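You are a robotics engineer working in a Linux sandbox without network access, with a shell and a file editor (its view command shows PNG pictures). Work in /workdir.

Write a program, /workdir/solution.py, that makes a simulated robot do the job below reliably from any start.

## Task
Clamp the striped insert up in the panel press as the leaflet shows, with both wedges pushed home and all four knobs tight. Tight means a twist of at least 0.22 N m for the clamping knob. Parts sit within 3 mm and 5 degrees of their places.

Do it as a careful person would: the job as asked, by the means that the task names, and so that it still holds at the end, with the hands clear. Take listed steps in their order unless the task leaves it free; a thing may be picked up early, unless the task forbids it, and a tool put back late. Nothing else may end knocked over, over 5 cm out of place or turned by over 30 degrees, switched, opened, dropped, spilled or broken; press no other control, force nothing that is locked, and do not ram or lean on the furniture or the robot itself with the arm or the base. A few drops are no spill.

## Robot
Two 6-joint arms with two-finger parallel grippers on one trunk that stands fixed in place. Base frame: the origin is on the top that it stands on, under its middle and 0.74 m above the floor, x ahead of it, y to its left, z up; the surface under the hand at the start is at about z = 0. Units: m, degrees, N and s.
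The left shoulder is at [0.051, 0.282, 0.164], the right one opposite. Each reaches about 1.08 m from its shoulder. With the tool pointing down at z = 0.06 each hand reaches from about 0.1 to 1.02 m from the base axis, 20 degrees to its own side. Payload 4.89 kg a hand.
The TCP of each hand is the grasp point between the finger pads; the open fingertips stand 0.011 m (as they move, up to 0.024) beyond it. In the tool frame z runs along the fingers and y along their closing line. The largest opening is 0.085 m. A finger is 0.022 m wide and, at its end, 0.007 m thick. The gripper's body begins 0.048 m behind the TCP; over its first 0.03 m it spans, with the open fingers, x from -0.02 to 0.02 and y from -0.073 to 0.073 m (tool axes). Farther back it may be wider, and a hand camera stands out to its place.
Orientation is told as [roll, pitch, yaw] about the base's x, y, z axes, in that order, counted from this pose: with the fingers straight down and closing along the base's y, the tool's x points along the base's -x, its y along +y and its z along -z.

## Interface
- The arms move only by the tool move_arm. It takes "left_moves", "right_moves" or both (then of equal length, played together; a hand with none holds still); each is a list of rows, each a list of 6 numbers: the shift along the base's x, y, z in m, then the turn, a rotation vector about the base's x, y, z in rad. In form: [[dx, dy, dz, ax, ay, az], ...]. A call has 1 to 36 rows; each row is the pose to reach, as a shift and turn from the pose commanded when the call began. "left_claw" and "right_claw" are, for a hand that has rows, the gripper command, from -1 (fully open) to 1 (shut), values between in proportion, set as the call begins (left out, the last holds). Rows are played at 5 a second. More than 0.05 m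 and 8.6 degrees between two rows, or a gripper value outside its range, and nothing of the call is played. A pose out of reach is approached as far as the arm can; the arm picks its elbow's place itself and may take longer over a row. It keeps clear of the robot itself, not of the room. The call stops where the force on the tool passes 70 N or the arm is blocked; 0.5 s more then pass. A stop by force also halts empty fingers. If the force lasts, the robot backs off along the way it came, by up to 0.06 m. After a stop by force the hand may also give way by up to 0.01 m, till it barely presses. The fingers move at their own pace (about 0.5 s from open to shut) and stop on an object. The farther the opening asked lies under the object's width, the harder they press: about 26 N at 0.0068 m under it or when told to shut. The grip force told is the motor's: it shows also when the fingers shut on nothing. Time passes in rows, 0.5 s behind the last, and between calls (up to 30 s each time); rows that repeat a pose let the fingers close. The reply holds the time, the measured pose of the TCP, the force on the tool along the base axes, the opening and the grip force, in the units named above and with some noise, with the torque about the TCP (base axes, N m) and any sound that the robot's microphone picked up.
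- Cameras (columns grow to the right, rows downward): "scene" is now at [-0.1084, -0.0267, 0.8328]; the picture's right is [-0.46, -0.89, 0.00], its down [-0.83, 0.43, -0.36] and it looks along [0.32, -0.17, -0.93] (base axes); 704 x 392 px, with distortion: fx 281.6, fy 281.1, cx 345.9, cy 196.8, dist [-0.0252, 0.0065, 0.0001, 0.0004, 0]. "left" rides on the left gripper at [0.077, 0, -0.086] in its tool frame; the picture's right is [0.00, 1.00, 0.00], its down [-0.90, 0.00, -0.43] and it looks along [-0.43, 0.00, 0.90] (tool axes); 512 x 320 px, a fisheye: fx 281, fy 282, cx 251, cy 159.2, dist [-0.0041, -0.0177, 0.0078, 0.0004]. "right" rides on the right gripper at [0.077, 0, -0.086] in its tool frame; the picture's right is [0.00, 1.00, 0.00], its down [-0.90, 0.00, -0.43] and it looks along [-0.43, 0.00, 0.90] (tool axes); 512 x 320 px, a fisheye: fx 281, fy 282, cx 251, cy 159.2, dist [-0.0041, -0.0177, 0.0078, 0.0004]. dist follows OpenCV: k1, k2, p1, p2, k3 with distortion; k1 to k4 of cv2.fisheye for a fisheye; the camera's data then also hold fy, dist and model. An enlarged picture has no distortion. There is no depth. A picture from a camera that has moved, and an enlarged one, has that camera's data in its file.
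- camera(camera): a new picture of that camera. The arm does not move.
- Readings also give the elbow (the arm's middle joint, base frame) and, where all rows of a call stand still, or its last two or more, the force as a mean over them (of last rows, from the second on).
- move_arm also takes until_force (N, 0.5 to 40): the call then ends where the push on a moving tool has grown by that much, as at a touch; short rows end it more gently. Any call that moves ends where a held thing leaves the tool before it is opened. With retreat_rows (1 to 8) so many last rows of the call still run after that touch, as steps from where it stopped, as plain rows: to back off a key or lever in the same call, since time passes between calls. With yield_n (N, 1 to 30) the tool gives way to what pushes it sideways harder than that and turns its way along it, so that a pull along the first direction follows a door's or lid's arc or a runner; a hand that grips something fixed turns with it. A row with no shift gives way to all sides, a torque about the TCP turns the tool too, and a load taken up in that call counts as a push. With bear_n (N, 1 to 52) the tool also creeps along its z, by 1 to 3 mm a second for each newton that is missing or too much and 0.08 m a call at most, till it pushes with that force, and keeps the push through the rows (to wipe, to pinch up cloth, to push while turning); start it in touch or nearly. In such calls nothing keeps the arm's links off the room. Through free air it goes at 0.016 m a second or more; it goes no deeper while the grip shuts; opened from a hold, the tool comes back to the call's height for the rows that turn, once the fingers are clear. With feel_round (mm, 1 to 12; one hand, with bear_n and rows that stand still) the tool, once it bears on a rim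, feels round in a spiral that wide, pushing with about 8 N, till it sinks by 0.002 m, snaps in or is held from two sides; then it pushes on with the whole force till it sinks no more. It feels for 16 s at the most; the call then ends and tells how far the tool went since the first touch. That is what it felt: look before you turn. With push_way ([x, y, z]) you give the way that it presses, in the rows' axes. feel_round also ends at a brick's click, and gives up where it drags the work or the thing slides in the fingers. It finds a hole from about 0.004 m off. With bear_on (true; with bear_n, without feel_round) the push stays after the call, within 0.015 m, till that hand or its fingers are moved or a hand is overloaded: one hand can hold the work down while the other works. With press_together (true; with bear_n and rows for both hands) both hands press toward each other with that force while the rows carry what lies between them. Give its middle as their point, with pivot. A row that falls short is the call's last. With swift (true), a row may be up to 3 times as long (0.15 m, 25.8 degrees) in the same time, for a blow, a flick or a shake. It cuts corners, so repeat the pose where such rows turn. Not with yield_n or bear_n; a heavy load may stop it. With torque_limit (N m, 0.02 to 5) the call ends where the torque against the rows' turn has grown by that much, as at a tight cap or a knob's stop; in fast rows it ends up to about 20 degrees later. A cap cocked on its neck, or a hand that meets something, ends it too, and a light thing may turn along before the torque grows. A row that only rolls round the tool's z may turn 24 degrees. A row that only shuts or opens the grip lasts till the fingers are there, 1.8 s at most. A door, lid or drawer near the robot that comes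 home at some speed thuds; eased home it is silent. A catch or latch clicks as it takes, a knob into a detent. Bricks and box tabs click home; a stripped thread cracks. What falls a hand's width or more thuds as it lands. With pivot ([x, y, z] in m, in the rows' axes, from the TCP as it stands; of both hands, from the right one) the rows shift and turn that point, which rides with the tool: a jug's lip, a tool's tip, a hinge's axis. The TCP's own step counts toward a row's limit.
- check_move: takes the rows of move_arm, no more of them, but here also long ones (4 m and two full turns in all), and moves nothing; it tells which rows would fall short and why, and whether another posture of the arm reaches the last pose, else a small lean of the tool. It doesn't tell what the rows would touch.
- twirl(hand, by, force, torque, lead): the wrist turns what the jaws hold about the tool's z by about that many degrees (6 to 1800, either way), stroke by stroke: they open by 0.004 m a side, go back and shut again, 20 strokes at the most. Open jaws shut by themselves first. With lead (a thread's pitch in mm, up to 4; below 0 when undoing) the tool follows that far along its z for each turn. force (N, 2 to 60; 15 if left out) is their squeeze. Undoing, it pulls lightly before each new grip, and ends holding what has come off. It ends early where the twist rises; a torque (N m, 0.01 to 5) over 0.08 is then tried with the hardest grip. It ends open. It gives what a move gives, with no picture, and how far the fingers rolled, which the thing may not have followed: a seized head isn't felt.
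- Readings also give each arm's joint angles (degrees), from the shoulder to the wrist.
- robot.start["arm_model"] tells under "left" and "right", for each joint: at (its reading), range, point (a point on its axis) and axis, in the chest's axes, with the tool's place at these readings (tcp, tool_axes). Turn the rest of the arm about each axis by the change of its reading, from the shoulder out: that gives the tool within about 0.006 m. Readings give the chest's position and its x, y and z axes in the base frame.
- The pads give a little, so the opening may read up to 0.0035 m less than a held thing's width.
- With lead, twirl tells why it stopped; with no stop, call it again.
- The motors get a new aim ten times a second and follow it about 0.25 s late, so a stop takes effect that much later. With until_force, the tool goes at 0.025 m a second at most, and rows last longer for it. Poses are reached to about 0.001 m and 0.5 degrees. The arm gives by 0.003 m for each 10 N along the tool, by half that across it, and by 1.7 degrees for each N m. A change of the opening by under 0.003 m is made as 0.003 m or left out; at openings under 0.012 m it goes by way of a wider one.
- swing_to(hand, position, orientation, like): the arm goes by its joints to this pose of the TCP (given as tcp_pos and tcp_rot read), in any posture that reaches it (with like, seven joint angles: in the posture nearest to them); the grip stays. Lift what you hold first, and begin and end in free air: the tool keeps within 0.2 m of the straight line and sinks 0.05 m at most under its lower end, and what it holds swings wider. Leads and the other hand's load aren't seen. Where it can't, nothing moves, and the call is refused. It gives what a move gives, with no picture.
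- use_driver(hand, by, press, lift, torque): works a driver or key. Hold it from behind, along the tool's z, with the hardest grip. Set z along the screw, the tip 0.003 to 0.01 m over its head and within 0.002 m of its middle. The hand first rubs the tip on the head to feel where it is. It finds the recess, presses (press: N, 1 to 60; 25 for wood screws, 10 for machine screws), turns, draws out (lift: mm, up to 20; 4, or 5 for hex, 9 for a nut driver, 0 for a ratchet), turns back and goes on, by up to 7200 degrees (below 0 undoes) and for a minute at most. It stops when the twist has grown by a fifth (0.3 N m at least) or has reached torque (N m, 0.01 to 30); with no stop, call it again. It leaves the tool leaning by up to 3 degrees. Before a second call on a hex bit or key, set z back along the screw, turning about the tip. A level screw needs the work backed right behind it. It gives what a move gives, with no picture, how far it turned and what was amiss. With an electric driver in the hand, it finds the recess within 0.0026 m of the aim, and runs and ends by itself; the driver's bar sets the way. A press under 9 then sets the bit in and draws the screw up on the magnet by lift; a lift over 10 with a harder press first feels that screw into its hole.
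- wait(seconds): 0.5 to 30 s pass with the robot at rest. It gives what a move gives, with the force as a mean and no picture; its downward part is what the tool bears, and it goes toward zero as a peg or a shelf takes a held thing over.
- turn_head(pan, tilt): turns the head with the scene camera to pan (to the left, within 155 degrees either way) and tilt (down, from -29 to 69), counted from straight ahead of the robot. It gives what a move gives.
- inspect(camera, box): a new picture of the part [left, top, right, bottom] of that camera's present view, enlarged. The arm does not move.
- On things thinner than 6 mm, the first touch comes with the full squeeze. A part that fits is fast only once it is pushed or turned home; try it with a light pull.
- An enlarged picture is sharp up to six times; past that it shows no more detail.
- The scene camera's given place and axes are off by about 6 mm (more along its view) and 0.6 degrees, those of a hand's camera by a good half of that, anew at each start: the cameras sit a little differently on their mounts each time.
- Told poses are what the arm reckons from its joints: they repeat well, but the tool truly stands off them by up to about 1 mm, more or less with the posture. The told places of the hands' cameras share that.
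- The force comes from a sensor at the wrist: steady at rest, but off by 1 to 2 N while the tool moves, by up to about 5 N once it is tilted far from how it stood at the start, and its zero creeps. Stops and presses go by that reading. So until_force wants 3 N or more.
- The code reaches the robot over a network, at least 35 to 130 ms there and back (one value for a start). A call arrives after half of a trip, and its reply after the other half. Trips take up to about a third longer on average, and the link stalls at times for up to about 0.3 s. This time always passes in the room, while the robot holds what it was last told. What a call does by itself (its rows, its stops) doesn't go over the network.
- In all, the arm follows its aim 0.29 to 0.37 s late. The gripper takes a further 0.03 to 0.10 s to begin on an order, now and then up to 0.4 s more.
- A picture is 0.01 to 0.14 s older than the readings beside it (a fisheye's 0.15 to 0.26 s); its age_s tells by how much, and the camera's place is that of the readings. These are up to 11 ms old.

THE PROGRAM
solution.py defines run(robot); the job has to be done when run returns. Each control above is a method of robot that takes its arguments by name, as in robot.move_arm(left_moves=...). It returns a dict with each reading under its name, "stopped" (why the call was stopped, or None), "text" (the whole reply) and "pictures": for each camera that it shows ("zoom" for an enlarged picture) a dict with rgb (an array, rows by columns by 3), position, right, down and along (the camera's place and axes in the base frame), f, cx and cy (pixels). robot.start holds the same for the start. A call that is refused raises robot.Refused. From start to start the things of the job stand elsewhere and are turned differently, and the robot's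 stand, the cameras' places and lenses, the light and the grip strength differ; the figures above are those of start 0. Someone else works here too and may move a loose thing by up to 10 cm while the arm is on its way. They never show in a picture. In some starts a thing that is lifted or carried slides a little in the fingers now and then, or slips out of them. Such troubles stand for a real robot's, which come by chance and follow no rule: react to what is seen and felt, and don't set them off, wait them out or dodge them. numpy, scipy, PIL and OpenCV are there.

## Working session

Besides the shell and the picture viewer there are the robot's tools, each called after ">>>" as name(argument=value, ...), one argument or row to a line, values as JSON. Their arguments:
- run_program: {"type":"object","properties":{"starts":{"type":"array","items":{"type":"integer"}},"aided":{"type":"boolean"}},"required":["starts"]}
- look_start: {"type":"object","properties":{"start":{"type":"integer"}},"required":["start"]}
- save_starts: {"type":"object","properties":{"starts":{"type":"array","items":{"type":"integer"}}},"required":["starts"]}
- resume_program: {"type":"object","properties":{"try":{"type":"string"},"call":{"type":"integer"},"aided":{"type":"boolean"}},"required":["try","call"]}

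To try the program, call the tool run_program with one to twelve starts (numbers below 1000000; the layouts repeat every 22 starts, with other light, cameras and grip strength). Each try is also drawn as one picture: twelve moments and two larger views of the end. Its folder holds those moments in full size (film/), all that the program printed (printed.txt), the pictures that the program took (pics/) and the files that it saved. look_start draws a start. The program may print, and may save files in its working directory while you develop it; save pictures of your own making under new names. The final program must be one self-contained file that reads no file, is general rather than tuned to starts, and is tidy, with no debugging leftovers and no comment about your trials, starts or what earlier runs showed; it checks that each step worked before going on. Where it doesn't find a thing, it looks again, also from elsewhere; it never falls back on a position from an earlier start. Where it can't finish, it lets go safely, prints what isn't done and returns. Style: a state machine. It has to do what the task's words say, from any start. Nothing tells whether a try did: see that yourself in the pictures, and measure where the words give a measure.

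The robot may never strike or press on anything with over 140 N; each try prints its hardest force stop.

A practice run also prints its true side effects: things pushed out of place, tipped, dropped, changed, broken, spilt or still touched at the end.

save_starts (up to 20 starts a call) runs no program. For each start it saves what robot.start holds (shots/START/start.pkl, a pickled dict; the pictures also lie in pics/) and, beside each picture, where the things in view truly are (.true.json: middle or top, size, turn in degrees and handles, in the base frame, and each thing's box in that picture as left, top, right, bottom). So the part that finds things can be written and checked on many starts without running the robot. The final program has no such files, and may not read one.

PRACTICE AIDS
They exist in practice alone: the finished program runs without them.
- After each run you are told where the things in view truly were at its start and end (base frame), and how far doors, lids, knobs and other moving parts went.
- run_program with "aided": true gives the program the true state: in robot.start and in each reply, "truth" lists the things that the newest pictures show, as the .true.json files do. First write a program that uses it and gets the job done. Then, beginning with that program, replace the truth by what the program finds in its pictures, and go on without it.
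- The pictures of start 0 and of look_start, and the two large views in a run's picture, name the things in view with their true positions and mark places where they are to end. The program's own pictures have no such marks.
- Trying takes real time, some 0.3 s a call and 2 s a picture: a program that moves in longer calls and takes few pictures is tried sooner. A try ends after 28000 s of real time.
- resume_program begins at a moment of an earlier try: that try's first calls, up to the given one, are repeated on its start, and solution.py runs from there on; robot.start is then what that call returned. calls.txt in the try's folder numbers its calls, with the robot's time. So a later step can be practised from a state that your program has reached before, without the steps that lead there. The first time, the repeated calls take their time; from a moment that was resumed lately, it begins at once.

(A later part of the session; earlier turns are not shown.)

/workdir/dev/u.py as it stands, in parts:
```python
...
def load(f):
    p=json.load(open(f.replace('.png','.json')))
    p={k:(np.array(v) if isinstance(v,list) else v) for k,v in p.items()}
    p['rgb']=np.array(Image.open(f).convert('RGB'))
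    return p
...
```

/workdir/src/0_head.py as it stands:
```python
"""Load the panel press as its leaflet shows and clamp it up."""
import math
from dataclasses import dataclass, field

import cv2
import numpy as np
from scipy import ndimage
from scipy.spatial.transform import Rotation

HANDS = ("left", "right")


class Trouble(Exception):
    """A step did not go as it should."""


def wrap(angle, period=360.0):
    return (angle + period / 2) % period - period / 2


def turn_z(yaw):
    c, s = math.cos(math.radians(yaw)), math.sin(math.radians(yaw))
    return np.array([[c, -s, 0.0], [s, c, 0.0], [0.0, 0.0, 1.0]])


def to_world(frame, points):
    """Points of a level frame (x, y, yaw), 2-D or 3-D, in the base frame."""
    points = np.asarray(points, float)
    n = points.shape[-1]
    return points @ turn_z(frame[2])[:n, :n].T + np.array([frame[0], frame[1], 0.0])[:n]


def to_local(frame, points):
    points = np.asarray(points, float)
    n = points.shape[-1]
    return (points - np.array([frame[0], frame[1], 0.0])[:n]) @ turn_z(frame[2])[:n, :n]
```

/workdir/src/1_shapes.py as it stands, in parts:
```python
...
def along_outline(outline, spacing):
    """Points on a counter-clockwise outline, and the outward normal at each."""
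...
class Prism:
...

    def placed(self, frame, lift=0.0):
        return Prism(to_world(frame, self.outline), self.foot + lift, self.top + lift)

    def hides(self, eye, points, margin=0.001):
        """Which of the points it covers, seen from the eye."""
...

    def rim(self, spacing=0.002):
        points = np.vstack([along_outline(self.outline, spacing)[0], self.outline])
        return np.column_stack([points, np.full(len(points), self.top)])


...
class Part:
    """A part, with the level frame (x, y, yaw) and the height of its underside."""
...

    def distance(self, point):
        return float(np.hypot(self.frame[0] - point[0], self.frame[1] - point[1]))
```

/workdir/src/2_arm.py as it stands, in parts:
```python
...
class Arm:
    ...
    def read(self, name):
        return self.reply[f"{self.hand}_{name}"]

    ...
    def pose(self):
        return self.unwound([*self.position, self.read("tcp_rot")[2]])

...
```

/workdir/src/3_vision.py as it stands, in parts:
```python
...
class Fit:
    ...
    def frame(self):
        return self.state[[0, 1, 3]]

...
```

```bash
cd /workdir && cat src/3_vision.py
```

```text
# ---------------------------------------------------------------- pictures

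class View:
    """An enlarged picture. mount (shift in m, turn in degrees) corrects the camera's told place."""

    def __init__(self, picture, mount=np.zeros(6), cover=()):
        self.rgb = np.asarray(picture["rgb"], np.float32)
        self.told_eye = np.array(picture["position"], float)
        self.told_axes = np.array([picture[name] for name in ("right", "down", "along")], float)
        self.focus = picture["f"]
        self.middle = np.array([picture["cx"], picture["cy"]], float)
        self.size = np.array(self.rgb.shape[1::-1])
        self.mount = np.array(mount, float)
        self.cover = list(cover)
        self.logs = np.log(cv2.GaussianBlur(self.rgb, (0, 0), 0.7) + 20)

    @property
    def eye(self):
        return self.told_eye + self.mount[:3] @ self.told_axes

    def project(self, points, mount=None):
        mount = self.mount if mount is None else mount
        local = (points - self.told_eye) @ self.told_axes.T - mount[:3]
        local = local @ Rotation.from_rotvec(mount[3:], degrees=True).as_matrix().T
        return self.middle + self.focus * local[..., :2] / np.maximum(local[..., 2:], 1e-3)

    def shows(self, points, cover=(), border=4):
        pixels = self.project(points)
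        seen = ((pixels > border) & (pixels < self.size - 1 - border)).all(-1)
        for prism in (*self.cover, *cover):
            seen[seen] = ~prism.hides(self.eye, points[seen])
        return seen

    def sample(self, image, pixels):
        pixels = np.clip(pixels, -9, 2000).astype(np.float32)
        return cv2.remap(image, pixels[..., 0], pixels[..., 1], cv2.INTER_LINEAR,
                         borderMode=cv2.BORDER_REPLICATE)


def posed(state, points):
    turn = Rotation.from_euler("ZYX", state[3:6], degrees=True).as_matrix()
    return points @ turn.T + state[:3]


class EdgeProbe:
    """Colour steps across a model's edges in one view, and how they move with the unknowns."""

    def __init__(self, view, edges, state, spread, cover, least_reach):
        points = posed(state, edges.points)
        normals = posed(state, edges.points + edges.normals) - points
        facing = ((view.eye - points) * normals).sum(1) / np.linalg.norm(view.eye - points, axis=1)
        keep = view.shows(points, cover) & (~edges.lower | (facing > 0.08))
        model, normals = edges.points[keep], normals[keep]
        self.count = len(model)
        if not self.count:
            return
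        pixels = view.project(points[keep], state[6:])
        tangent = view.project(points[keep] + 1e-4 * np.cross([0, 0, 1], normals), state[6:]) - pixels
        tangent /= np.linalg.norm(tangent, axis=1)[:, None]
        across = tangent[:, ::-1] * [1, -1]
        self.rates = np.zeros((self.count, 12))
        for k in np.flatnonzero(spread):
            moved = state + 1e-5 * np.eye(12)[k]
            self.rates[:, k] = ((view.project(posed(moved, model), moved[6:]) - pixels) * across).sum(1) / 1e-5
        reach = min(90.0, least_reach + 1.5 * np.linalg.norm(self.rates * spread, axis=1).max())
        self.half = math.ceil(2 * reach)
        offsets = np.arange(-self.half, self.half + 1) / 2
        line = pixels[:, None] + offsets[:, None] * across[:, None]
        profile = sum(view.sample(view.logs, line + t * tangent[:, None]) for t in (-1.5, 0, 1.5)) / 3
        self.steps = np.linalg.norm(ndimage.gaussian_filter1d(profile, 1.6, axis=1, order=1), axis=2) * 2

    def merit(self, changes, blur):
        """How well each of these changes of the unknowns lays the edges on steps."""
        steps = ndimage.gaussian_filter1d(np.minimum(self.steps, 0.08), max(2 * blur, 0.5), axis=1)
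        index = np.clip(np.rint(2 * changes @ self.rates.T).astype(int) + self.half, 0, 2 * self.half)
        return steps[np.arange(self.count), index].sum(1)

    def nearest(self):
        """Offset to the step that goes with each point, and whether there is one."""
        steps = self.steps
        offsets = np.arange(1 - self.half, self.half) / 2
        peaks = (steps[:, 1:-1] >= steps[:, :-2]) & (steps[:, 1:-1] > steps[:, 2:])
        best = (peaks * steps[:, 1:-1] / (1 + (offsets / 1.5) ** 2)).argmax(1)
        a, b, c = (steps[np.arange(self.count), best + k] for k in range(3))
        found = (b > 0.018) & (b >= a) & (b > c)
        return offsets[best] + 0.25 * (a - c) / np.minimum(a - 2 * b + c, -1e-6) * found, found


@dataclass
class Fit:
    state: np.ndarray
    mount: np.ndarray
    support: float
    count: int

    @property
    def frame(self):
        return self.state[[0, 1, 3]]

    def holds(self, support=0.6, count=30):
        return self.support >= support and self.count >= count


def fit_edges(views, edges, state, spread, cover=(), mount_spread=np.zeros(6), search=True):
    """Lay a model's edges on the pictures: a random search within the spread, then least squares."""
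    spread = np.r_[spread, mount_spread].astype(float)
    first = np.r_[state, views[0].mount].astype(float)
    state, free = first.copy(), spread > 0
    chance = np.random.default_rng(0)

    def probes(share, least_reach):
        made = (EdgeProbe(view, edges, state, spread * share, cover, least_reach) for view in views)
        return [probe for probe in made if probe.count]

    for share in (1.0, 0.6, 0.35, 0.2, 0.1) if search else ():
        changes = chance.normal(size=(2500, 12)) * spread * share
        changes[0] = 0
        found = probes(share, 4)
        if found:
            blur = np.median(np.linalg.norm(found[0].rates * spread * share, axis=1)) / 4
            state = state + changes[sum(probe.merit(changes, blur) for probe in found).argmax()]
    support, count = 0.0, 0
    for scale in (2.0, 1.5, 1.0, 0.7, 0.7):
        found = probes(1e-3, 2.5 + scale)
        if not found:
            break
        rates = np.vstack([probe.rates for probe in found])[:, free] * spread[free]
        offsets, valid = (np.concatenate(x) for x in zip(*(probe.nearest() for probe in found)))
        change, strayed = np.zeros(free.sum()), (state - first)[free] / spread[free]
        for _ in range(4):
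            weights = 0.5 * valid / (1 + ((offsets - rates @ change) / scale) ** 2) ** 2
            change = np.linalg.solve((rates.T * weights) @ rates + np.eye(len(change)),
                                     rates.T @ (weights * offsets) - strayed)
        state[free] += change * spread[free]
        support, count = float(np.mean(valid & (abs(offsets - rates @ change) < 1.3))), len(offsets)
    return Fit(state[:6], state[6:], support, count)


class Plan:
    """The bench from above, put together from views, on a grid that runs along the base's x and y."""

    def __init__(self, views, low, high, cell, z=0.013, cover=()):
        self.low, self.cell = np.array(low, float), cell
        axes = [np.arange(a, b, cell) for a, b in zip(low, high)]
        self.xy = np.stack(np.meshgrid(*axes, indexing="ij"), -1)
        points = np.insert(self.xy, 2, z, axis=2)
        shape = self.xy.shape[:2]
        self.rgb, self.bench = np.ones((*shape, 3), np.float32), np.ones((*shape, 3), np.float32)
        best = np.zeros(shape)
        for view in views:
            pixels = view.project(points)
            seen = view.shows(points.reshape(-1, 3), cover, border=2).reshape(shape)
            if seen.sum() < 200:
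                continue
            rgb = view.sample(cv2.GaussianBlur(view.rgb, (0, 0), 0.7), pixels) + 4
            depth = np.minimum(pixels, view.size - pixels).min(-1) * seen
            take = depth > best
            self.rgb[take], self.bench[take], best[take] = rgb[take], self.bench_colour(rgb[seen]), depth[take]
        self.known = best > 0

    @staticmethod
    def bench_colour(colours):
        """The commonest grey that is neither white nor black."""
        grey = colours[(colours.max(1) < 1.3 * colours.min(1)) & (colours[:, 1] > 45) & (colours[:, 1] < 235)]
        if len(grey) < 50:
            return np.median(colours, axis=0)
        level = np.percentile(grey[:, 1], 35)
        return np.median(grey[abs(np.log(grey[:, 1] / level)) < 0.25], axis=0)

    @staticmethod
    def tints(rgb):
        logs = np.log(rgb)
        return np.stack([logs[..., 0] - logs[..., 1], logs[..., 1] - logs[..., 2], logs[..., 1]], -1)

    @property
    def tint(self):
        return self.tints(self.rgb) - self.tints(self.bench)

    def likeness(self, tint):
        """From -0.5 to 0.5: how much each cell has this tint, in any light; 0 where unseen."""
        red_green, green_blue, green = tint
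        seen, miss = self.tints(self.rgb), np.inf
        slack = np.array([0.04 + 0.17 * abs(red_green), 0.035 + 0.15 * abs(green_blue), 0.17])
        for light in (-0.3, -0.1, 0.12):
            gain = np.exp(np.array([green + red_green, green, green - green_blue]) + light)
            expected = self.tints(np.minimum(self.bench * gain.astype(np.float32), 259))
            miss = np.minimum(miss, (((seen - expected) / slack) ** 2).sum(-1))
        return ((1 / (1 + (miss / 5) ** 2) - 0.5) * self.known).astype(np.float32)

    def inside(self, outline, margin=0.0):
        mask = np.zeros(self.known.shape, np.uint8)
        corners = np.rint((outline - self.low)[:, ::-1] / self.cell).astype(np.int32)
        cv2.fillPoly(mask, [corners], 1)
        if margin:
            cv2.polylines(mask, [corners], True, 1, 2 * round(margin / self.cell) + 1)
        return mask > 0

    def peaks(self, score, least, apart, count):
        """The cells of the highest scores, some way apart."""
        score, found = score.copy(), []
        while len(found) < count and score.max() > least:
            cell = np.unravel_index(score.argmax(), score.shape)
            found.append(cell)
            score[np.linalg.norm(self.xy - self.xy[cell], axis=-1) < apart] = -np.inf
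        return found

    def rectangles(self, values, length, width, yaws):
        """For each cell: how well a rectangle there stands out from its four sides, and its yaw."""
        rows, columns = values.shape
        side = int(np.hypot(rows, columns)) | 1
        long, wide, band = (max(1, round(v / self.cell)) | 1 for v in (length, width, 0.005))
        gap = round(0.002 / self.cell)
        best, best_yaw = np.full(values.shape, -1, np.float32), np.zeros(values.shape)
        for yaw in yaws:
            turn = cv2.getRotationMatrix2D(((columns - 1) / 2, (rows - 1) / 2), -yaw, 1)
            turn[:, 2] += (side - columns) / 2, (side - rows) / 2
            image = cv2.warpAffine(values, turn, (side, side))
            flank, end = cv2.blur(image, (band, long)), cv2.blur(image, (wide, band))
            out, ahead = (wide + band) // 2 + gap, (long + band) // 2 + gap
            flanks = [np.roll(flank, s * out, axis=1) for s in (1, -1)]
            ends = [np.roll(end, s * ahead, axis=0) for s in (1, -1)]
            inner = cv2.blur(image, (wide, long))
            score = inner - 0.5 * np.maximum(flanks[0] + flanks[1], ends[0] + ends[1])
            score = np.where(inner > 0, 0.7 * score + 0.6 * inner, -1)
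            score = cv2.warpAffine(score, turn, (columns, rows), flags=cv2.WARP_INVERSE_MAP | cv2.INTER_LINEAR)
            better = score > best
            best[better], best_yaw[better] = score[better], yaw
        return best, best_yaw

    def band_mean(self, values, inner, outer):
        half = math.ceil(outer / self.cell)
        radius = np.hypot(*np.mgrid[-half:half + 1, -half:half + 1]) * self.cell
        kernel = ((radius >= inner) & (radius <= outer)).astype(np.float32)
        return cv2.filter2D(values.astype(np.float32), -1, kernel / kernel.sum())

    def roundness(self, radius):
        """For each cell: the share of a circle round it on which the colour steps along the radius."""
        logs = cv2.GaussianBlur(np.log(self.rgb + 16), (0, 0), 0.7)
        slopes = [np.gradient(logs, axis=k) for k in (0, 1)]
        valid = ndimage.binary_erosion(self.known, iterations=2)
        total = np.zeros(self.known.shape, np.float32)
        for c, s in ring(1.0, 16):
            radial = np.linalg.norm(c * slopes[0] + s * slopes[1], axis=2)
            sideways = np.linalg.norm(c * slopes[1] - s * slopes[0], axis=2)
            step = (np.clip((radial - sideways) / 0.08, 0, 1) * valid).astype(np.float32)
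            shift = np.float32([[1, 0, -s * radius / self.cell], [0, 1, -c * radius / self.cell]])
            total += cv2.warpAffine(step, shift, total.shape[::-1])
        return total / 16


def sharpest(views, part):
    """The view that shows most of the part."""
    points = posed(part.state, part.kind.edges.points)
    return max(views, key=lambda view: view.shows(points).mean() + 1e-5 * view.focus)


def refine(views, part, cover=(), slack=0.003, lift=0.0):
    """The part as its edges place it; its score is the share of them that are there."""
    kind = part.kind
    turn = {WASHER: 0.0, KNOB: 12.0, WEDGE: 4.0}.get(kind, 1.5)
    fits = []
    for flip in {WEDGE: (0, 180), KNOB: (0, 20, 40)}.get(kind, (0,)):
        state = part.state + [0, 0, 0, flip, 0, 0]
        fits.append(fit_edges(views, kind.edges, state, [slack, slack, lift, turn, 0, 0], cover))
    fit = max(fits, key=lambda f: f.support)
    return Part(kind, fit.frame, fit.state[2], fit.support * min(1.0, 2.5 * fit.count / len(kind.edges.points)))


def find_parts(views, kinds, low, high, cover, z=0.0):
    """The likely parts of these kinds between two corners of the bench, best first."""
    parts = []
    plan = Plan(views, low, high, 0.002, z + 0.014, cover)
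    for kind in kinds:
        if kind.tint is not None:
            values = plan.likeness(kind.tint)
            for other in parts:
                values[plan.inside(other.body.outline, 0.002)] *= 0.0 if other.kind is CAUL else 1.0
            width, step = (0.015, 10) if kind is WEDGE else (kind.width, 3)
            score, yaws = plan.rectangles(values, kind.length, width, np.arange(0, 180, step))
            rough = [Part(kind, np.array([*plan.xy[c], yaws[c]]), z, score[c])
                     for c in plan.peaks(score, 0.5, 0.025, kind.count + 4)]
        else:
            rests = z + (RAIL_TOP if kind is WASHER and not z else 0.0)
            fine = Plan(views, low, high, 0.001, rests + kind.height, cover)
            if kind is WASHER:
                score = 0.6 * fine.roundness(0.012) + 0.4 * fine.roundness(0.00425)
            else:
                light = fine.tint[..., 2]
                plain = (light < 0.15) & (abs(fine.tint[..., :2]).max(-1) < 0.13) & fine.known
                score = fine.roundness(0.005) * fine.band_mean(plain, 0.008, 0.014) ** 2
            rough = [Part(kind, np.array([*fine.xy[c], 0.0]), rests, score[c])
                     for c in fine.peaks(score, 0.55, 0.02, kind.count + 2)]
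        for guess in rough:
            part = refine([sharpest(views, guess)], guess, cover)
            fresh = all(not overlap(part, other) for other in parts)
            if part.score > (0.35 if kind is KNOB else 0.5) and part.distance(guess.frame) < 0.012 and fresh:
                part.score = (part.score + guess.score) / 2
                parts.append(part)
    return sorted(parts, key=lambda p: -p.score)


def overlap(one, other):
    """Whether two findings claim much of the same spot."""
    a, b = (np.float32(1000 * part.body.outline) for part in (one, other))
    return cv2.intersectConvexConvex(a, b)[0] > 0.3 * min(cv2.contourArea(a), cv2.contourArea(b))


def find_press(views):
    """The fit of the press, found as a white plate with the fence and the blocks on it, or None."""
    plan = Plan(views, (-0.05, -0.45), (0.75, 0.45), 0.003, FENCE_TOP - 0.005)
    tint = plan.tint
    white = (((tint[..., 2] > 0.25) & (abs(tint[..., :2]).max(-1) < 0.17)) * plan.known).astype(np.float32)
    best = (-np.inf, None)
    for yaw in range(-180, 180, 3):
        pattern = np.zeros((121, 121), np.float32)
        layers = [(PLATE * 1.15, -1.0), (PLATE, 1.0), *((prism.outline, -3.0) for prism in PRESS_BODY[1:6])]
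        for outline, value in layers:
            corners = to_world((0, 0, yaw), outline)[:, ::-1] / plan.cell + 60
            cv2.fillPoly(pattern, [np.rint(corners * 16).astype(np.int32)], value, shift=4)
        pattern[pattern != 0] -= pattern[pattern != 0].mean()
        score = cv2.filter2D(white, -1, pattern / np.linalg.norm(pattern))
        cell = np.unravel_index(score.argmax(), score.shape)
        if score[cell] > best[0]:
            best = (score[cell], [*plan.xy[cell], 0, yaw, 0, 0])
    fit = fit_edges(views, PRESS_EDGES, best[1], [0.004, 0.004, 0.007, 1.5, 0, 0])
    return fit if fit.holds(0.55, 200) else None
```

```bash
cd /workdir && cat dev/exp1.py dev/exp2.py dev/exp3.py dev/lib.py dev/u.py dev/t_survey.py mont.py; ls shots/0 shots/0/pics; cat shots/0/pics/000_scene.true.json | head -c 2500; cat runs/009_start0/calls.txt | head -30
```

```text
def show(a,tag=''):
    print(tag,a.hand,'aim',np.round(a.aim,4),'at',a.position,a.read('tcp_rot'),'F',a.force,'w',a.width,a.reply['stopped'],a.read('joint angles'))
def run(robot):
    A={h:Arm(robot,h) for h in HANDS}
    for h,a in A.items():
        p=a.aim.copy(); q=np.array([*a.point_at(a.heading(p)[0],0.35),0.38,p[3]])
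        a.follow([[p[0],p[1],0.38,p[3]]]); a.follow([q]); a.follow(a.arc(a.aim,a.park_pose())); show(a,'park')
    robot.turn_head(pan=0,tilt=62)
    pic=robot.camera(camera='scene')['pictures']['scene']
    for u in (235,465):
        for v in (160,285):
            robot.inspect(camera='scene',box=[u-125,v-69,u+125,v+69])
    rgb=pic['rgb'].astype(float); 
    xs,ys=np.meshgrid(np.arange(0.05,0.45,0.004),np.arange(-0.3,0.15,0.004),indexing='ij')
    d=np.stack([xs,ys,xs*0+.024],-1)-pic['position']
    u=pic['cx']+pic['f']*(d@pic['right'])/(d@pic['along']);v=pic['cy']+pic['f']*(d@pic['down'])/(d@pic['along'])
    g=ndimage.map_coordinates(rgb.min(2),[v,u],order=1)
    s=ndimage.uniform_filter(g,(58,56),mode='nearest')
    s[xs>0.33]=0
    i=np.unravel_index(s.argmax(),s.shape); c=np.array([xs[i],ys[i]]); print('PRESS',c)
    for h,a in A.items():
        first=True
        for yaw,z,back in ((0,.24,-.03),(-a.side*90,.2,-.02),(-a.side*170,.15,-.03),(a.side*90,.13,-.04),(0,.10,0.0)):
            xy=to_world((*c,yaw),[-back,0])
            t=a.unwound([*xy,z,yaw])
            if first:
                a.follow(a.arc(a.aim,[*t[:2],.38,t[3]])); first=False
            print(a.shortfall([t]))
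            a.follow([t],hold=2); show(a,'view')
            robot.inspect(camera=h,box=[101,0,401,260])
        t=a.aim.copy()
        for k in range(5):
            e=t-a.pose
            a.send([a.aim+e]*2); show(a,'fix')
        a.line([*a.aim[:2],.38,0]); a.follow(a.arc(a.aim,a.park_pose())); show(a,'park')
    robot.turn_head(pan=150,tilt=40); robot.camera(camera='scene')
def run(robot):
    A={h:Arm(robot,h) for h in HANDS}
    T=robot.start['truth']
    for h,a in A.items():
        p=a.aim.copy(); q=np.array([*a.point_at(a.heading(p)[0],0.35),0.38,p[3]])
        a.follow([[p[0],p[1],0.38,p[3]]]); a.follow([q]); a.follow(a.arc(a.aim,a.park_pose()))
    robot.turn_head(pan=0,tilt=62)
    for u in (235,465):
        for v in (160,285):
            robot.inspect(camera='scene',box=[u-125,v-69,u+125,v+69])
    for h,a in A.items():
        L=[(0.36,a.side*0.3,0.2,0),(0.26,a.side*0.17,0.2,-a.side*60)]
        if h=='left':
            for n in ('wedge','clamping knob','thick washer'):
                c=[t for t in T if t['name']==n and np.hypot(*(np.array(t['centre'][:2])-a.base))>0.24 and .16<t['centre'][0]<.5]
                if c: L.append((*c[0]['centre'][:2],0.085,-90 if n[0]=='t' else 0))
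        for i,t in enumerate(L):
            t=a.unwound(t)
            if i==0: a.follow(a.arc(a.aim,[*t[:2],.38,t[3]]))
            elif i>1: a.follow(a.arc(a.aim,[*t[:2],.14,t[3]]))
            a.follow(a.arc(a.aim,t),hold=2)
            robot.inspect(camera=h,box=[71,0,431,260] if i<2 else [191,105,311,225])
        a.line([*a.aim[:2],.38,a.aim[3]]); a.follow(a.arc(a.aim,a.park_pose()))
    robot.turn_head(pan=150,tilt=0)
def run(robot):
    a=Arm(robot,'right')
    a.follow([[*a.aim[:2],.38,0]]); a.follow(a.arc(a.aim,[.3,-.15,.2,90]),opening=0)
    a.follow([[.155,-.07,.11,90]])
    o=[]
    for depth in (2,4,6,8,10,13,17,22):
        z=PLATE_TOP-depth/1000+.0243
        a.follow([[.160,-.07,z+.01,90]]);a.follow([[.160,-.07,z,90]])
        a.follow([[.185,-.07,z,90]],step=.001,until_force=4); p=a.position;f=a.force
        a.wait(); o.append(f"d{(PLATE_TOP+.0243-p[2])*1000:.1f} x{p[0]*1000:.1f} F{f[0]:.0f} | {a.position[0]*1000:.1f} F{a.force[0]:.0f}")
    print('\n'.join(o)); print(a.reply['text'][:200])
import glob,sys,time
sys.path.insert(0,'/workdir/dev');sys.path.insert(0,'/workdir')
from u import load,truth,rect,tri,onz
from PIL import Image
exec(''.join(open(f).read() for f in sorted(glob.glob('/workdir/src/*.py'))))
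np.set_printoptions(precision=4,suppress=True,linewidth=170)
def draw(view,edges,state,im=None,col=(0,255,0)):
    if im is None: im=view.rgb.astype(np.uint8).copy()
    for a in view.project(posed(state,edges.points[~edges.lower])):
        if abs(a).max()<2000: cv2.circle(im,(int(round(a[0])),int(round(a[1]))),0,col,-1)
    return im
import numpy as np, json, cv2
from PIL import Image
def load(f):
    p=json.load(open(f.replace('.png','.json')))
    p={k:(np.array(v) if isinstance(v,list) else v) for k,v in p.items()}
    p['rgb']=np.array(Image.open(f).convert('RGB'))
    return p
def ray(p,u,v):
    d=p['along']+p['right']*(u-p['cx'])/p['f']+p['down']*(v-p['cy'])/p['f']
    return d/np.linalg.norm(d)
def onz(p,u,v,z):
    d=ray(p,u,v); return p['position']+d*(z-p['position'][2])/d[2]
def tri(obs):
    A=np.zeros((3,3));b=np.zeros(3)
    for p,u,v in obs:
        d=ray(p,u,v);M=np.eye(3)-np.outer(d,d);A+=M;b+=M@p['position']
    return np.linalg.solve(A,b)
def rect(p,c,yaw,z,hx,hy,res):
    xs,ys=np.meshgrid(np.arange(-hx,hx,res),np.arange(hy,-hy,-res))
    a=np.radians(yaw);X=np.stack([c[0]+xs*np.cos(a)-ys*np.sin(a),c[1]+xs*np.sin(a)+ys*np.cos(a),xs*0+z],-1)-p['position']
    u=p['cx']+p['f']*(X@p['right'])/(X@p['along']);v=p['cy']+p['f']*(X@p['down'])/(X@p['along'])
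    return cv2.remap(p['rgb'],u.astype('f4'),v.astype('f4'),cv2.INTER_CUBIC)
def truth(s):
    import glob
    d={}
    for f in sorted(glob.glob(f'/workdir/shots/{s%22}/pics/*.true.json'),reverse=True):
        for t in json.load(open(f))['things']: d[(t['name'],tuple(t['centre']))]=t
    return list(d.values())
from lib import *
for d in sys.argv[1:]:
    s=int(d.split('start')[1]);t0=time.time()
    V=[View(load(f)) for f in sorted(glob.glob(d+'/pics/*zoom.png'))[:4]]
    f=find_press(V);t1=time.time()
    for v in V: v.mount[:3]=v.told_axes@[0,0,-f.state[2]]
    cover=[p.placed(f.frame) for p in PRESS_BODY]+[Prism(box(-.12,.073,-.027,.027),0,.107)]
    P=find_parts(V,KINDS,(-.12,-.62),(.72,.62),cover)
    print(s,f.state[:4],round(f.support,2),'t',round(t1-t0,1),round(time.time()-t1,1))
    T=truth(s);o=''
    for k in KINDS:
        o+=' '+k.name[:4]+':'
        for p in P:
            if p.kind is k:
                t=min((t for t in T if k.name in t['name']),key=lambda t:p.distance(t['centre']))
                dd=p.distance(t['centre'])
                o+=f"{p.score:.2f}"+(f"/{wrap(p.frame[2]-t['yaw']-(90 if k is CAUL else 0),k.period):.0f} " if dd<.025 else f"@{p.frame[0]:.2f},{p.frame[1]:.2f} ")
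    print(o)
import sys
from PIL import Image
def mont(files,out,cols=2,scale=1):
    ims=[Image.open(f).convert('RGB') for f in files]
    if scale!=1: ims=[i.resize((int(i.width*scale),int(i.height*scale)),Image.LANCZOS) for i in ims]
    w=max(i.width for i in ims);h=max(i.height for i in ims)
    rows=(len(ims)+cols-1)//cols
    W=Image.new('RGB',(w*cols,h*rows))
    for k,i in enumerate(ims): W.paste(i,((k%cols)*w,(k//cols)*h))
    W.save(out)
if __name__=='__main__':
    mont(sys.argv[4:],sys.argv[1],int(sys.argv[2]),float(sys.argv[3]))
shots/0:
pics
start.pkl

shots/0/pics:
000_left.json
000_left.png
000_left.true.json
000_right.json
000_right.png
000_right.true.json
000_scene.json
000_scene.png
000_scene.true.json
{"time_s": 0.0, "things": [{"name": "maple stave", "centre": [0.202, -0.32, 0.007], "size": [0.17, 0.034, 0.014], "yaw": 131.0, "tilt": 0, "foot_top_z": [0.0, 0.014], "box": [369, 146, 396, 193]}, {"name": "walnut strip", "centre": [0.189, -0.193, 0.007], "size": [0.17, 0.014, 0.014], "yaw": 175.0, "tilt": 0, "foot_top_z": [0.0, 0.014], "box": [338, 166, 364, 214]}, {"name": "padauk stave", "centre": [0.317, -0.277, 0.007], "size": [0.17, 0.034, 0.014], "yaw": -87.0, "tilt": 0, "foot_top_z": [0.0, 0.014], "box": [330, 131, 379, 163]}, {"name": "walnut strip", "centre": [0.419, -0.334, 0.007], "size": [0.17, 0.014, 0.014], "yaw": -99.0, "tilt": 0, "foot_top_z": [0.0, 0.014], "box": [332, 109, 379, 128]}, {"name": "maple stave", "centre": [0.463, -0.103, 0.007], "size": [0.17, 0.034, 0.014], "yaw": -87.0, "tilt": 0, "foot_top_z": [0.0, 0.014], "box": [264, 120, 314, 151]}, {"name": "pressure bar", "centre": [0.511, -0.419, 0.006], "size": [0.17, 0.02, 0.012], "yaw": 119.0, "tilt": 0, "foot_top_z": [0.0, 0.012], "box": [348, 74, 378, 109]}, {"name": "wedge",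 "centre": [0.592, 0.216, 0.006], "size": [0.07, 0.02, 0.012], "yaw": -72.0, "tilt": 0, "foot_top_z": [0.0, 0.012], "box": [178, 135, 199, 153]}, {"name": "caul", "centre": [0.293, 0.101, 0.01], "size": [0.024, 0.238, 0.02], "yaw": -92.0, "tilt": 0, "foot_top_z": [0.0, 0.02], "box": [234, 169, 269, 239]}, {"name": "wedge", "centre": [0.473, 0.252, 0.006], "size": [0.07, 0.02, 0.012], "yaw": -91.0, "tilt": 0, "foot_top_z": [0.0, 0.012], "box": [176, 170, 200, 183]}, {"name": "caul", "centre": [0.333, 0.156, 0.01], "size": [0.024, 0.238, 0.02], "yaw": -85.0, "tilt": 0, "foot_top_z": [0.0, 0.02], "box": [210, 167, 250, 234]}, {"name": "thick washer", "centre": [0.21, 0.208, 0.013], "size": [0.024, 0.023, 0.003], "yaw": -90.0, "tilt": 0, "foot_top_z": [0.011, 0.014], "box": [222, 238, 231, 246]}, {"name": "thick washer", "centre": [0.259, 0.21, 0.013], "size": [0.024, 0.023, 0.003], "yaw": -87.0, "tilt": 0, "foot_top_z": [0.011, 0.014], "box": [216, 224, 224, 232]}, {"name": "thick washer", "centre": [0.33, 0.208, 0.013], "size": [0.024, 0.023, 0.003], "yaw": -90.0, "tilt": 0, "foot_top_z": [0.011, 0.014], "box": [209, 203, 218, 211]}, {"name": "thick washer", "centre": [0.373, 0.209, 0.013], "size": [0.024, 0.023, 0.003], "yaw": -94.0, "tilt": 0, "foot_top_z": [0.011, 0.014], "box": [205, 193, 213, 200]}, {"name": "clamping knob", "centre": [0.291, 0.299, 0.012], "size": [0.036, 0.036, 0.024], "yaw": -126.0, 1 1.1 s move_arm
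2 4.2 s move_arm
3 5.9 s move_arm
4 7.0 s move_arm
5 7.9 s move_arm
6 12.3 s move_arm
7 13.4 s wait
8 14.3 s move_arm
9 15.2 s move_arm
10 19.5 s move_arm
11 20.6 s wait
12 21.5 s move_arm
13 22.4 s move_arm
14 26.7 s move_arm
15 27.7 s wait
16 28.6 s move_arm
17 29.5 s move_arm
18 32.8 s move_arm
19 33.8 s wait
20 34.7 s move_arm
21 35.6 s move_arm
22 38.9 s move_arm
23 39.9 s wait
24 40.8 s move_arm
25 41.7 s move_arm
26 44.8 s move_arm
27 45.8 s wait
28 46.7 s move_arm
29 47.6 s move_arm
30 50.7 s move_arm
```

View /workdir/start0/pics/000_scene.png

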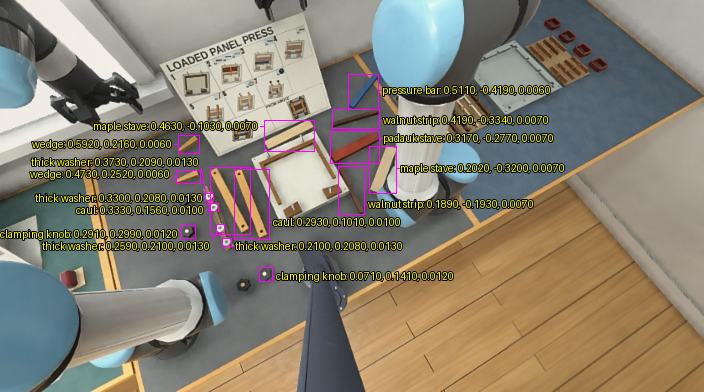

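```bash
cd /workdir && ls runs/005_start0/pics/*.png runs/002_start4/pics/*.png runs/003_start4/pics/*.png | tr '\n' ' '; python3 mont.py /tmp/m1.png 3 0.8 $(ls runs/005_start0/pics/*zoom.png | sed -n '5,10p')
```

```text
runs/002_start4/pics/000_left.png runs/002_start4/pics/000_right.png runs/002_start4/pics/000_scene.png runs/002_start4/pics/002_scene.png runs/002_start4/pics/003_zoom.png runs/002_start4/pics/004_zoom.png runs/002_start4/pics/005_zoom.png runs/002_start4/pics/006_zoom.png runs/002_start4/pics/007_zoom.png runs/002_start4/pics/008_zoom.png runs/002_start4/pics/009_zoom.png runs/003_start4/pics/000_left.png runs/003_start4/pics/000_right.png runs/003_start4/pics/000_scene.png runs/003_start4/pics/003_right.png runs/003_start4/pics/004_zoom.png runs/003_start4/pics/005_zoom.png runs/003_start4/pics/006_zoom.png runs/003_start4/pics/007_zoom.png runs/003_start4/pics/008_zoom.png runs/003_start4/pics/009_zoom.png runs/003_start4/pics/010_zoom.png runs/003_start4/pics/011_zoom.png runs/003_start4/pics/012_zoom.png runs/003_start4/pics/013_zoom.png runs/003_start4/pics/014_zoom.png runs/003_start4/pics/015_zoom.png runs/003_start4/pics/018_right.png runs/003_start4/pics/019_zoom.png runs/003_start4/pics/020_zoom.png runs/003_start4/pics/021_zoom.png runs/005_start0/pics/000_left.png runs/005_start0/pics/000_right.png runs/005_start0/pics/000_scene.png runs/005_start0/pics/010_scene.png runs/005_start0/pics/011_zoom.png runs/005_start0/pics/012_zoom.png runs/005_start0/pics/013_zoom.png runs/005_start0/pics/014_zoom.png runs/005_start0/pics/020_zoom.png runs/005_start0/pics/024_zoom.png runs/005_start0/pics/027_zoom.png runs/005_start0/pics/032_zoom.png runs/005_start0/pics/036_zoom.png runs/005_start0/pics/051_zoom.png runs/005_start0/pics/055_zoom.png runs/005_start0/pics/058_zoom.png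 runs/005_start0/pics/063_zoom.png runs/005_start0/pics/067_zoom.png runs/005_start0/pics/078_scene.png 
```

View /tmp/m1.png

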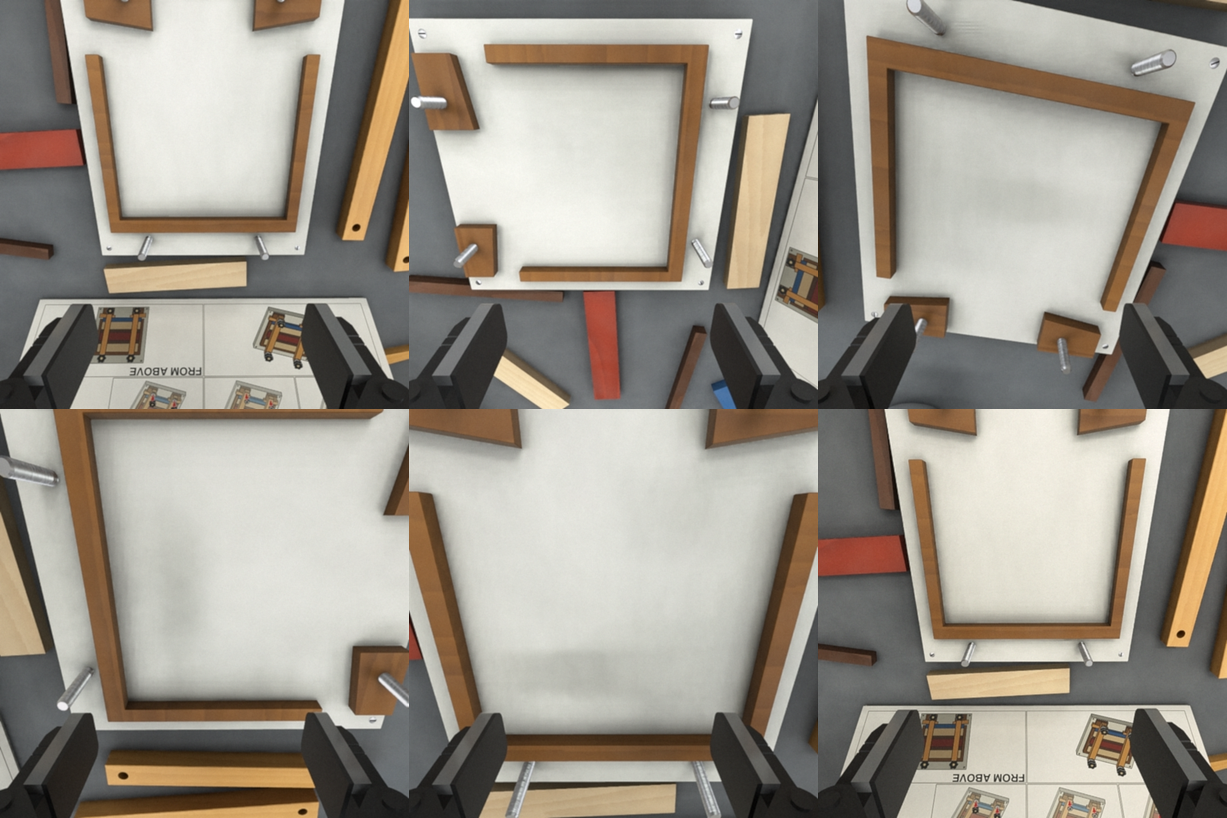

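```bash
cd /workdir && grep -E "^(view|fix)" runs/005_start0/printed.txt | python3 -c "
import sys,re
for l in sys.stdin:
    n=[float(x) for x in re.findall(r'-?\d+\.?\d*(?:e-?\d+)?',l)]
    print(l.split()[0],l.split()[1][0],'aim',n[:4],'err mm',[round((n[4+i]-n[i])*1000,1) for i in range(3)],'rot',n[7:10])
" | head -22; python3 -c "
import pickle,numpy as np
s=pickle.load(open('shots/0/start.pkl','rb'))
print(s.keys()); m=s['arm_model']['right']; print(m)
print(s['pictures']['left'].keys())"; cat runs/005_start0/pics/036_zoom.json
```

```text
view l aim [0.356, -0.072, 0.24, 0.0] err mm [-0.2, -0.1, -0.2] rot [0.0, 0.1, -0.1]
view l aim [0.326, -0.092, 0.2, -90.0] err mm [0.6, 0.1, -0.3] rot [0.0, -0.1, -90.0]
view l aim [0.2965, -0.0772, 0.15, -1.7] err mm [1703.5, 373.6, -227.1] rot [0.1499, -0.1, 0.2]
view l aim [0.326, -0.032, 0.13, 9.0] err mm [674.0, 357.8, -162.4] rot [0.1293, 0.1, 0.2]
view l aim [0.326, -0.072, 0.1, 0.0] err mm [-0.2, -0.3, 0.1] rot [-0.1, -0.2, 0.1]
fix l aim [0.3262, -0.0717, 0.0999, -0.1] err mm [-0.4, -0.6, 0.2] rot [-0.1, -0.2, 0.1]
fix l aim [0.3264, -0.0714, 0.0998, -0.2] err mm [0.6, 0.1, 0.3] rot [-0.1, -0.2, -0.4]
fix l aim [0.3254, -0.0721, 0.0997, 0.2] err mm [0.5, -0.3, 0.3] rot [-0.1, -0.2, 0.1]
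fix l aim [0.3255, -0.0717, 0.0997, 0.1] err mm [0.4, -0.7, 0.4] rot [-0.1, -0.2, 0.1]
fix l aim [0.3256, -0.0713, 0.0996, 0.0] err mm [0.4, -0.2, -0.4] rot [-0.1, -0.2, 0.1]
view r aim [0.356, -0.072, 0.24, 0.0] err mm [0.1, 0.4, -0.1] rot [-0.2, -0.1, 0.1]
view r aim [0.326, -0.052, 0.2, 9.0] err mm [674.0, 378.4, -251.9] rot [0.1998, 0.0, 0.1]
view r aim [0.2965, -0.0668, 0.15, 1.7] err mm [1703.5, 363.1, -216.8] rot [0.1501, 0.1, 0.1]
view r aim [0.326, -0.112, 0.13, -90.0] err mm [0.1, -0.3, -0.5] rot [0.1, 0.2, -90.0]
view r aim [0.326, -0.072, 0.1, 0.0] err mm [-0.1, 0.0, -0.2] rot [0.1, 0.0, 0.0]
fix r aim [0.3261, -0.072, 0.1002, 0.0] err mm [-0.2, 0.0, -0.3] rot [0.1, 0.0, -0.1]
fix r aim [0.3262, -0.072, 0.1003, 0.1] err mm [-0.3, 0.0, -0.4] rot [0.1, 0.0, -0.1]
fix r aim [0.3263, -0.072, 0.1004, 0.2] err mm [-0.4, 0.0, -0.5] rot [0.1, 0.0, -0.1]
fix r aim [0.3264, -0.072, 0.1005, 0.3] err mm [0.3, -0.2, -0.5] rot [0.1, 0.0, 0.4]
fix r aim [0.3257, -0.0718, 0.1005, -0.1] err mm [0.1, -0.3, -0.5] rot [0.1, 0.0, -0.1]
dict_keys(['stopped', 'text', 't', 'left_tcp_pos', 'left_tcp_rot', 'left_wrist_force', 'left_wrist_torque', 'left_width', 'left_grasp_force', 'left_joint angles', 'left_elbow', 'right_tcp_pos', 'right_tcp_rot', 'right_wrist_force', 'right_wrist_torque', 'right_width', 'right_grasp_force', 'right_joint angles', 'right_elbow', 'chest position', 'chest axes', 'head pan, tilt', 'pictures', 'arm_model'])
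{'at': [6.37, 10.84, 0.0, 83.12, 93.96, 90.02, 6.39], 'range': [[-170.0, 170.0], [-95.0, 112.0], [0.0, 0.0], [2.0, 164.0], [-66.0, 273.0], [-170.0, 170.0], [-175.0, 175.0]], 'point': [[0.06, -0.42, 0.0], [0.0447, -0.2829, 0.0], [0.0447, -0.2829, 0.0], [0.1386, -0.4042, 0.4175], [0.5273, -0.3608, 0.3904], [0.5132, -0.2346, 0.3904], [0.6126, -0.2235, 0.2904]], 'axis': [[0.0, 0.0, 1.0], [-0.111, 0.9938, 0.0], [0.0, 0.0, 0.0], [-0.111, 0.9938, 0.0], [0.111, -0.9938, 0.0], [-0.9938, -0.111, -0.0001], [0.0001, -0.0003, -1.0]], 'slides': [False, False, False, False, False, False, False], 'tcp': [0.6126, -0.2235, 0.1484], 'tool_axes': [[-1.0, 0.0003, -0.0001], [0.0003, 1.0, -0.0003], [0.0001, -0.0003, -1.0]]}
dict_keys(['position', 'right', 'down', 'along', 'f', 'cx', 'cy', 'fy', 'dist', 'model', 'age_s', 'rgb'])
{"position": [0.2482, -0.073, 0.186], "right": [-0.0014, 1.0, -0.002], "down": [0.9012, 0.002, 0.4334], "along": [0.4334, -0.0011, -0.9012], "f": 374.6, "cx": 255.8, "cy": 312.7, "age_s": 0.16}
```

```bash
cd /workdir && python3 - <<'EOF'
import re
p='src/0_head.py'; s=open(p).read()
s=s.replace('import math\n','import copy\nimport itertools\nimport math\n')
s=s.rstrip('\n')+'''


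def compose(frame, inner):
    """A level frame that is given within another one, in the base frame."""
    return np.array([*to_world(frame, inner[:2]), frame[2] + inner[2]])


def relative(frame, other):
    """A level frame as seen from another one."""
    return np.array([*to_local(frame, other[:2]), wrap(other[2] - frame[2])])


def inverse(frame):
    return relative(frame, np.zeros(3))


def level(pose):
    """The level frame of a pose (x, y, z, yaw)."""
    return np.array([pose[0], pose[1], pose[3]])


def pose_at(frame, z):
    return np.array([frame[0], frame[1], z, frame[2]])


'''
open(p,'w').write(s)

p='src/1_shapes.py'; s=open(p).read()
s=s.replace('''    def rim(self, spacing=0.002):
        points = np.vstack([along_outline(self.outline, spacing)[0], self.outline])
        return np.column_stack([points, np.full(len(points), self.top)])
''','''    def roof(self):
        """Points on its top: close together on the rim, farther apart within."""
        middle = self.outline.mean(0)
        rim = along_outline(self.outline, 0.002)[0]
        count = math.ceil(np.linalg.norm(rim - middle, axis=1).min() / 0.006)
        rings = [middle + (rim[::3] - middle) * share for share in np.arange(count) / count]
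        return np.insert(np.vstack([self.outline, rim, *rings]), 2, self.top, axis=1)
''')
s=s.replace('''    def distance(self, point):''','''    def placed(self, frame, lift=0.0):
        return Part(self.kind, compose(frame, self.frame), self.z + lift, self.score)

    def distance(self, point):''')
open(p,'w').write(s)

p='src/3_vision.py'; s=open(p).read()
s=s.replace('''    def project(self, points, mount=None):''','''    def within(self, frame, z=0.0, cover=()):
        """The same view told in a level frame at this height, with more things that cover."""
        view = copy.copy(self)
        view.told_eye = to_local(frame, self.told_eye) - [0, 0, z]
        view.told_axes = self.told_axes @ turn_z(frame[2])
        view.cover = [prism.placed(inverse(frame), -z) for prism in (*self.cover, *cover)]
        return view

    def project(self, points, mount=None):''')
open(p,'w').write(s)
EOF
python3 - <<'EOF'
import sys; sys.path.insert(0,'/workdir/dev')
from lib import *
import pickle
for s in (0,3,9):
    st=pickle.load(open(f'/workdir/shots/{s}/start.pkl','rb'))
    for h in HANDS:
        p=st['pictures'][h]; R=Rotation.from_euler('xyz',st[h+'_tcp_rot'],degrees=True).as_matrix()
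        print(s,h,(np.array(p['position'])-st[h+'_tcp_pos'])@R,np.array(p['along'])@R,p['f'],p['cx'],p['cy'],p['rgb'].shape, st[h+'_tcp_pos'],st[h+'_tcp_rot'])
EOF
python3 mont.py /tmp/m1.png 2 0.9 $(ls runs/006_start17/pics/*zoom.png | head -4)
```

```text
0 left [-0.0774 -0.0006  0.0861] [ 0.4305 -0.0004 -0.9026] 281.0 251.0 159.2 (320, 512, 3) [0.4989, 0.2553, 0.2952] [-0.1, -0.2, -0.1]
0 right [-0.0768  0.0004  0.0849] [ 0.4303 -0.0008 -0.9027] 281.0 251.0 159.2 (320, 512, 3) [0.6125, -0.2236, 0.3125] [0.0, 0.0, 0.0]
3 left [-0.0761  0.      0.0862] [ 0.4295  0.0005 -0.9031] 281.0 251.0 159.2 (320, 512, 3) [0.5373, 0.1622, 0.3509] [0.0, 0.0, 0.0]
3 right [-0.0768 -0.0003  0.0854] [ 0.4293  0.0002 -0.9032] 281.0 251.0 159.2 (320, 512, 3) [0.511, -0.3153, 0.2664] [0.0, 0.0, 0.0]
9 left [-0.0767 -0.0008  0.0864] [ 0.4313 -0.0003 -0.9022] 281.0 251.0 159.2 (320, 512, 3) [0.5401, 0.1521, 0.2893] [0.0, 0.0, 0.0]
9 right [-0.0774  0.0001  0.0851] [ 0.4307  0.0006 -0.9026] 281.0 251.0 159.2 (320, 512, 3) [0.4924, -0.2696, 0.29] [0.0, -0.1, -0.1]
```

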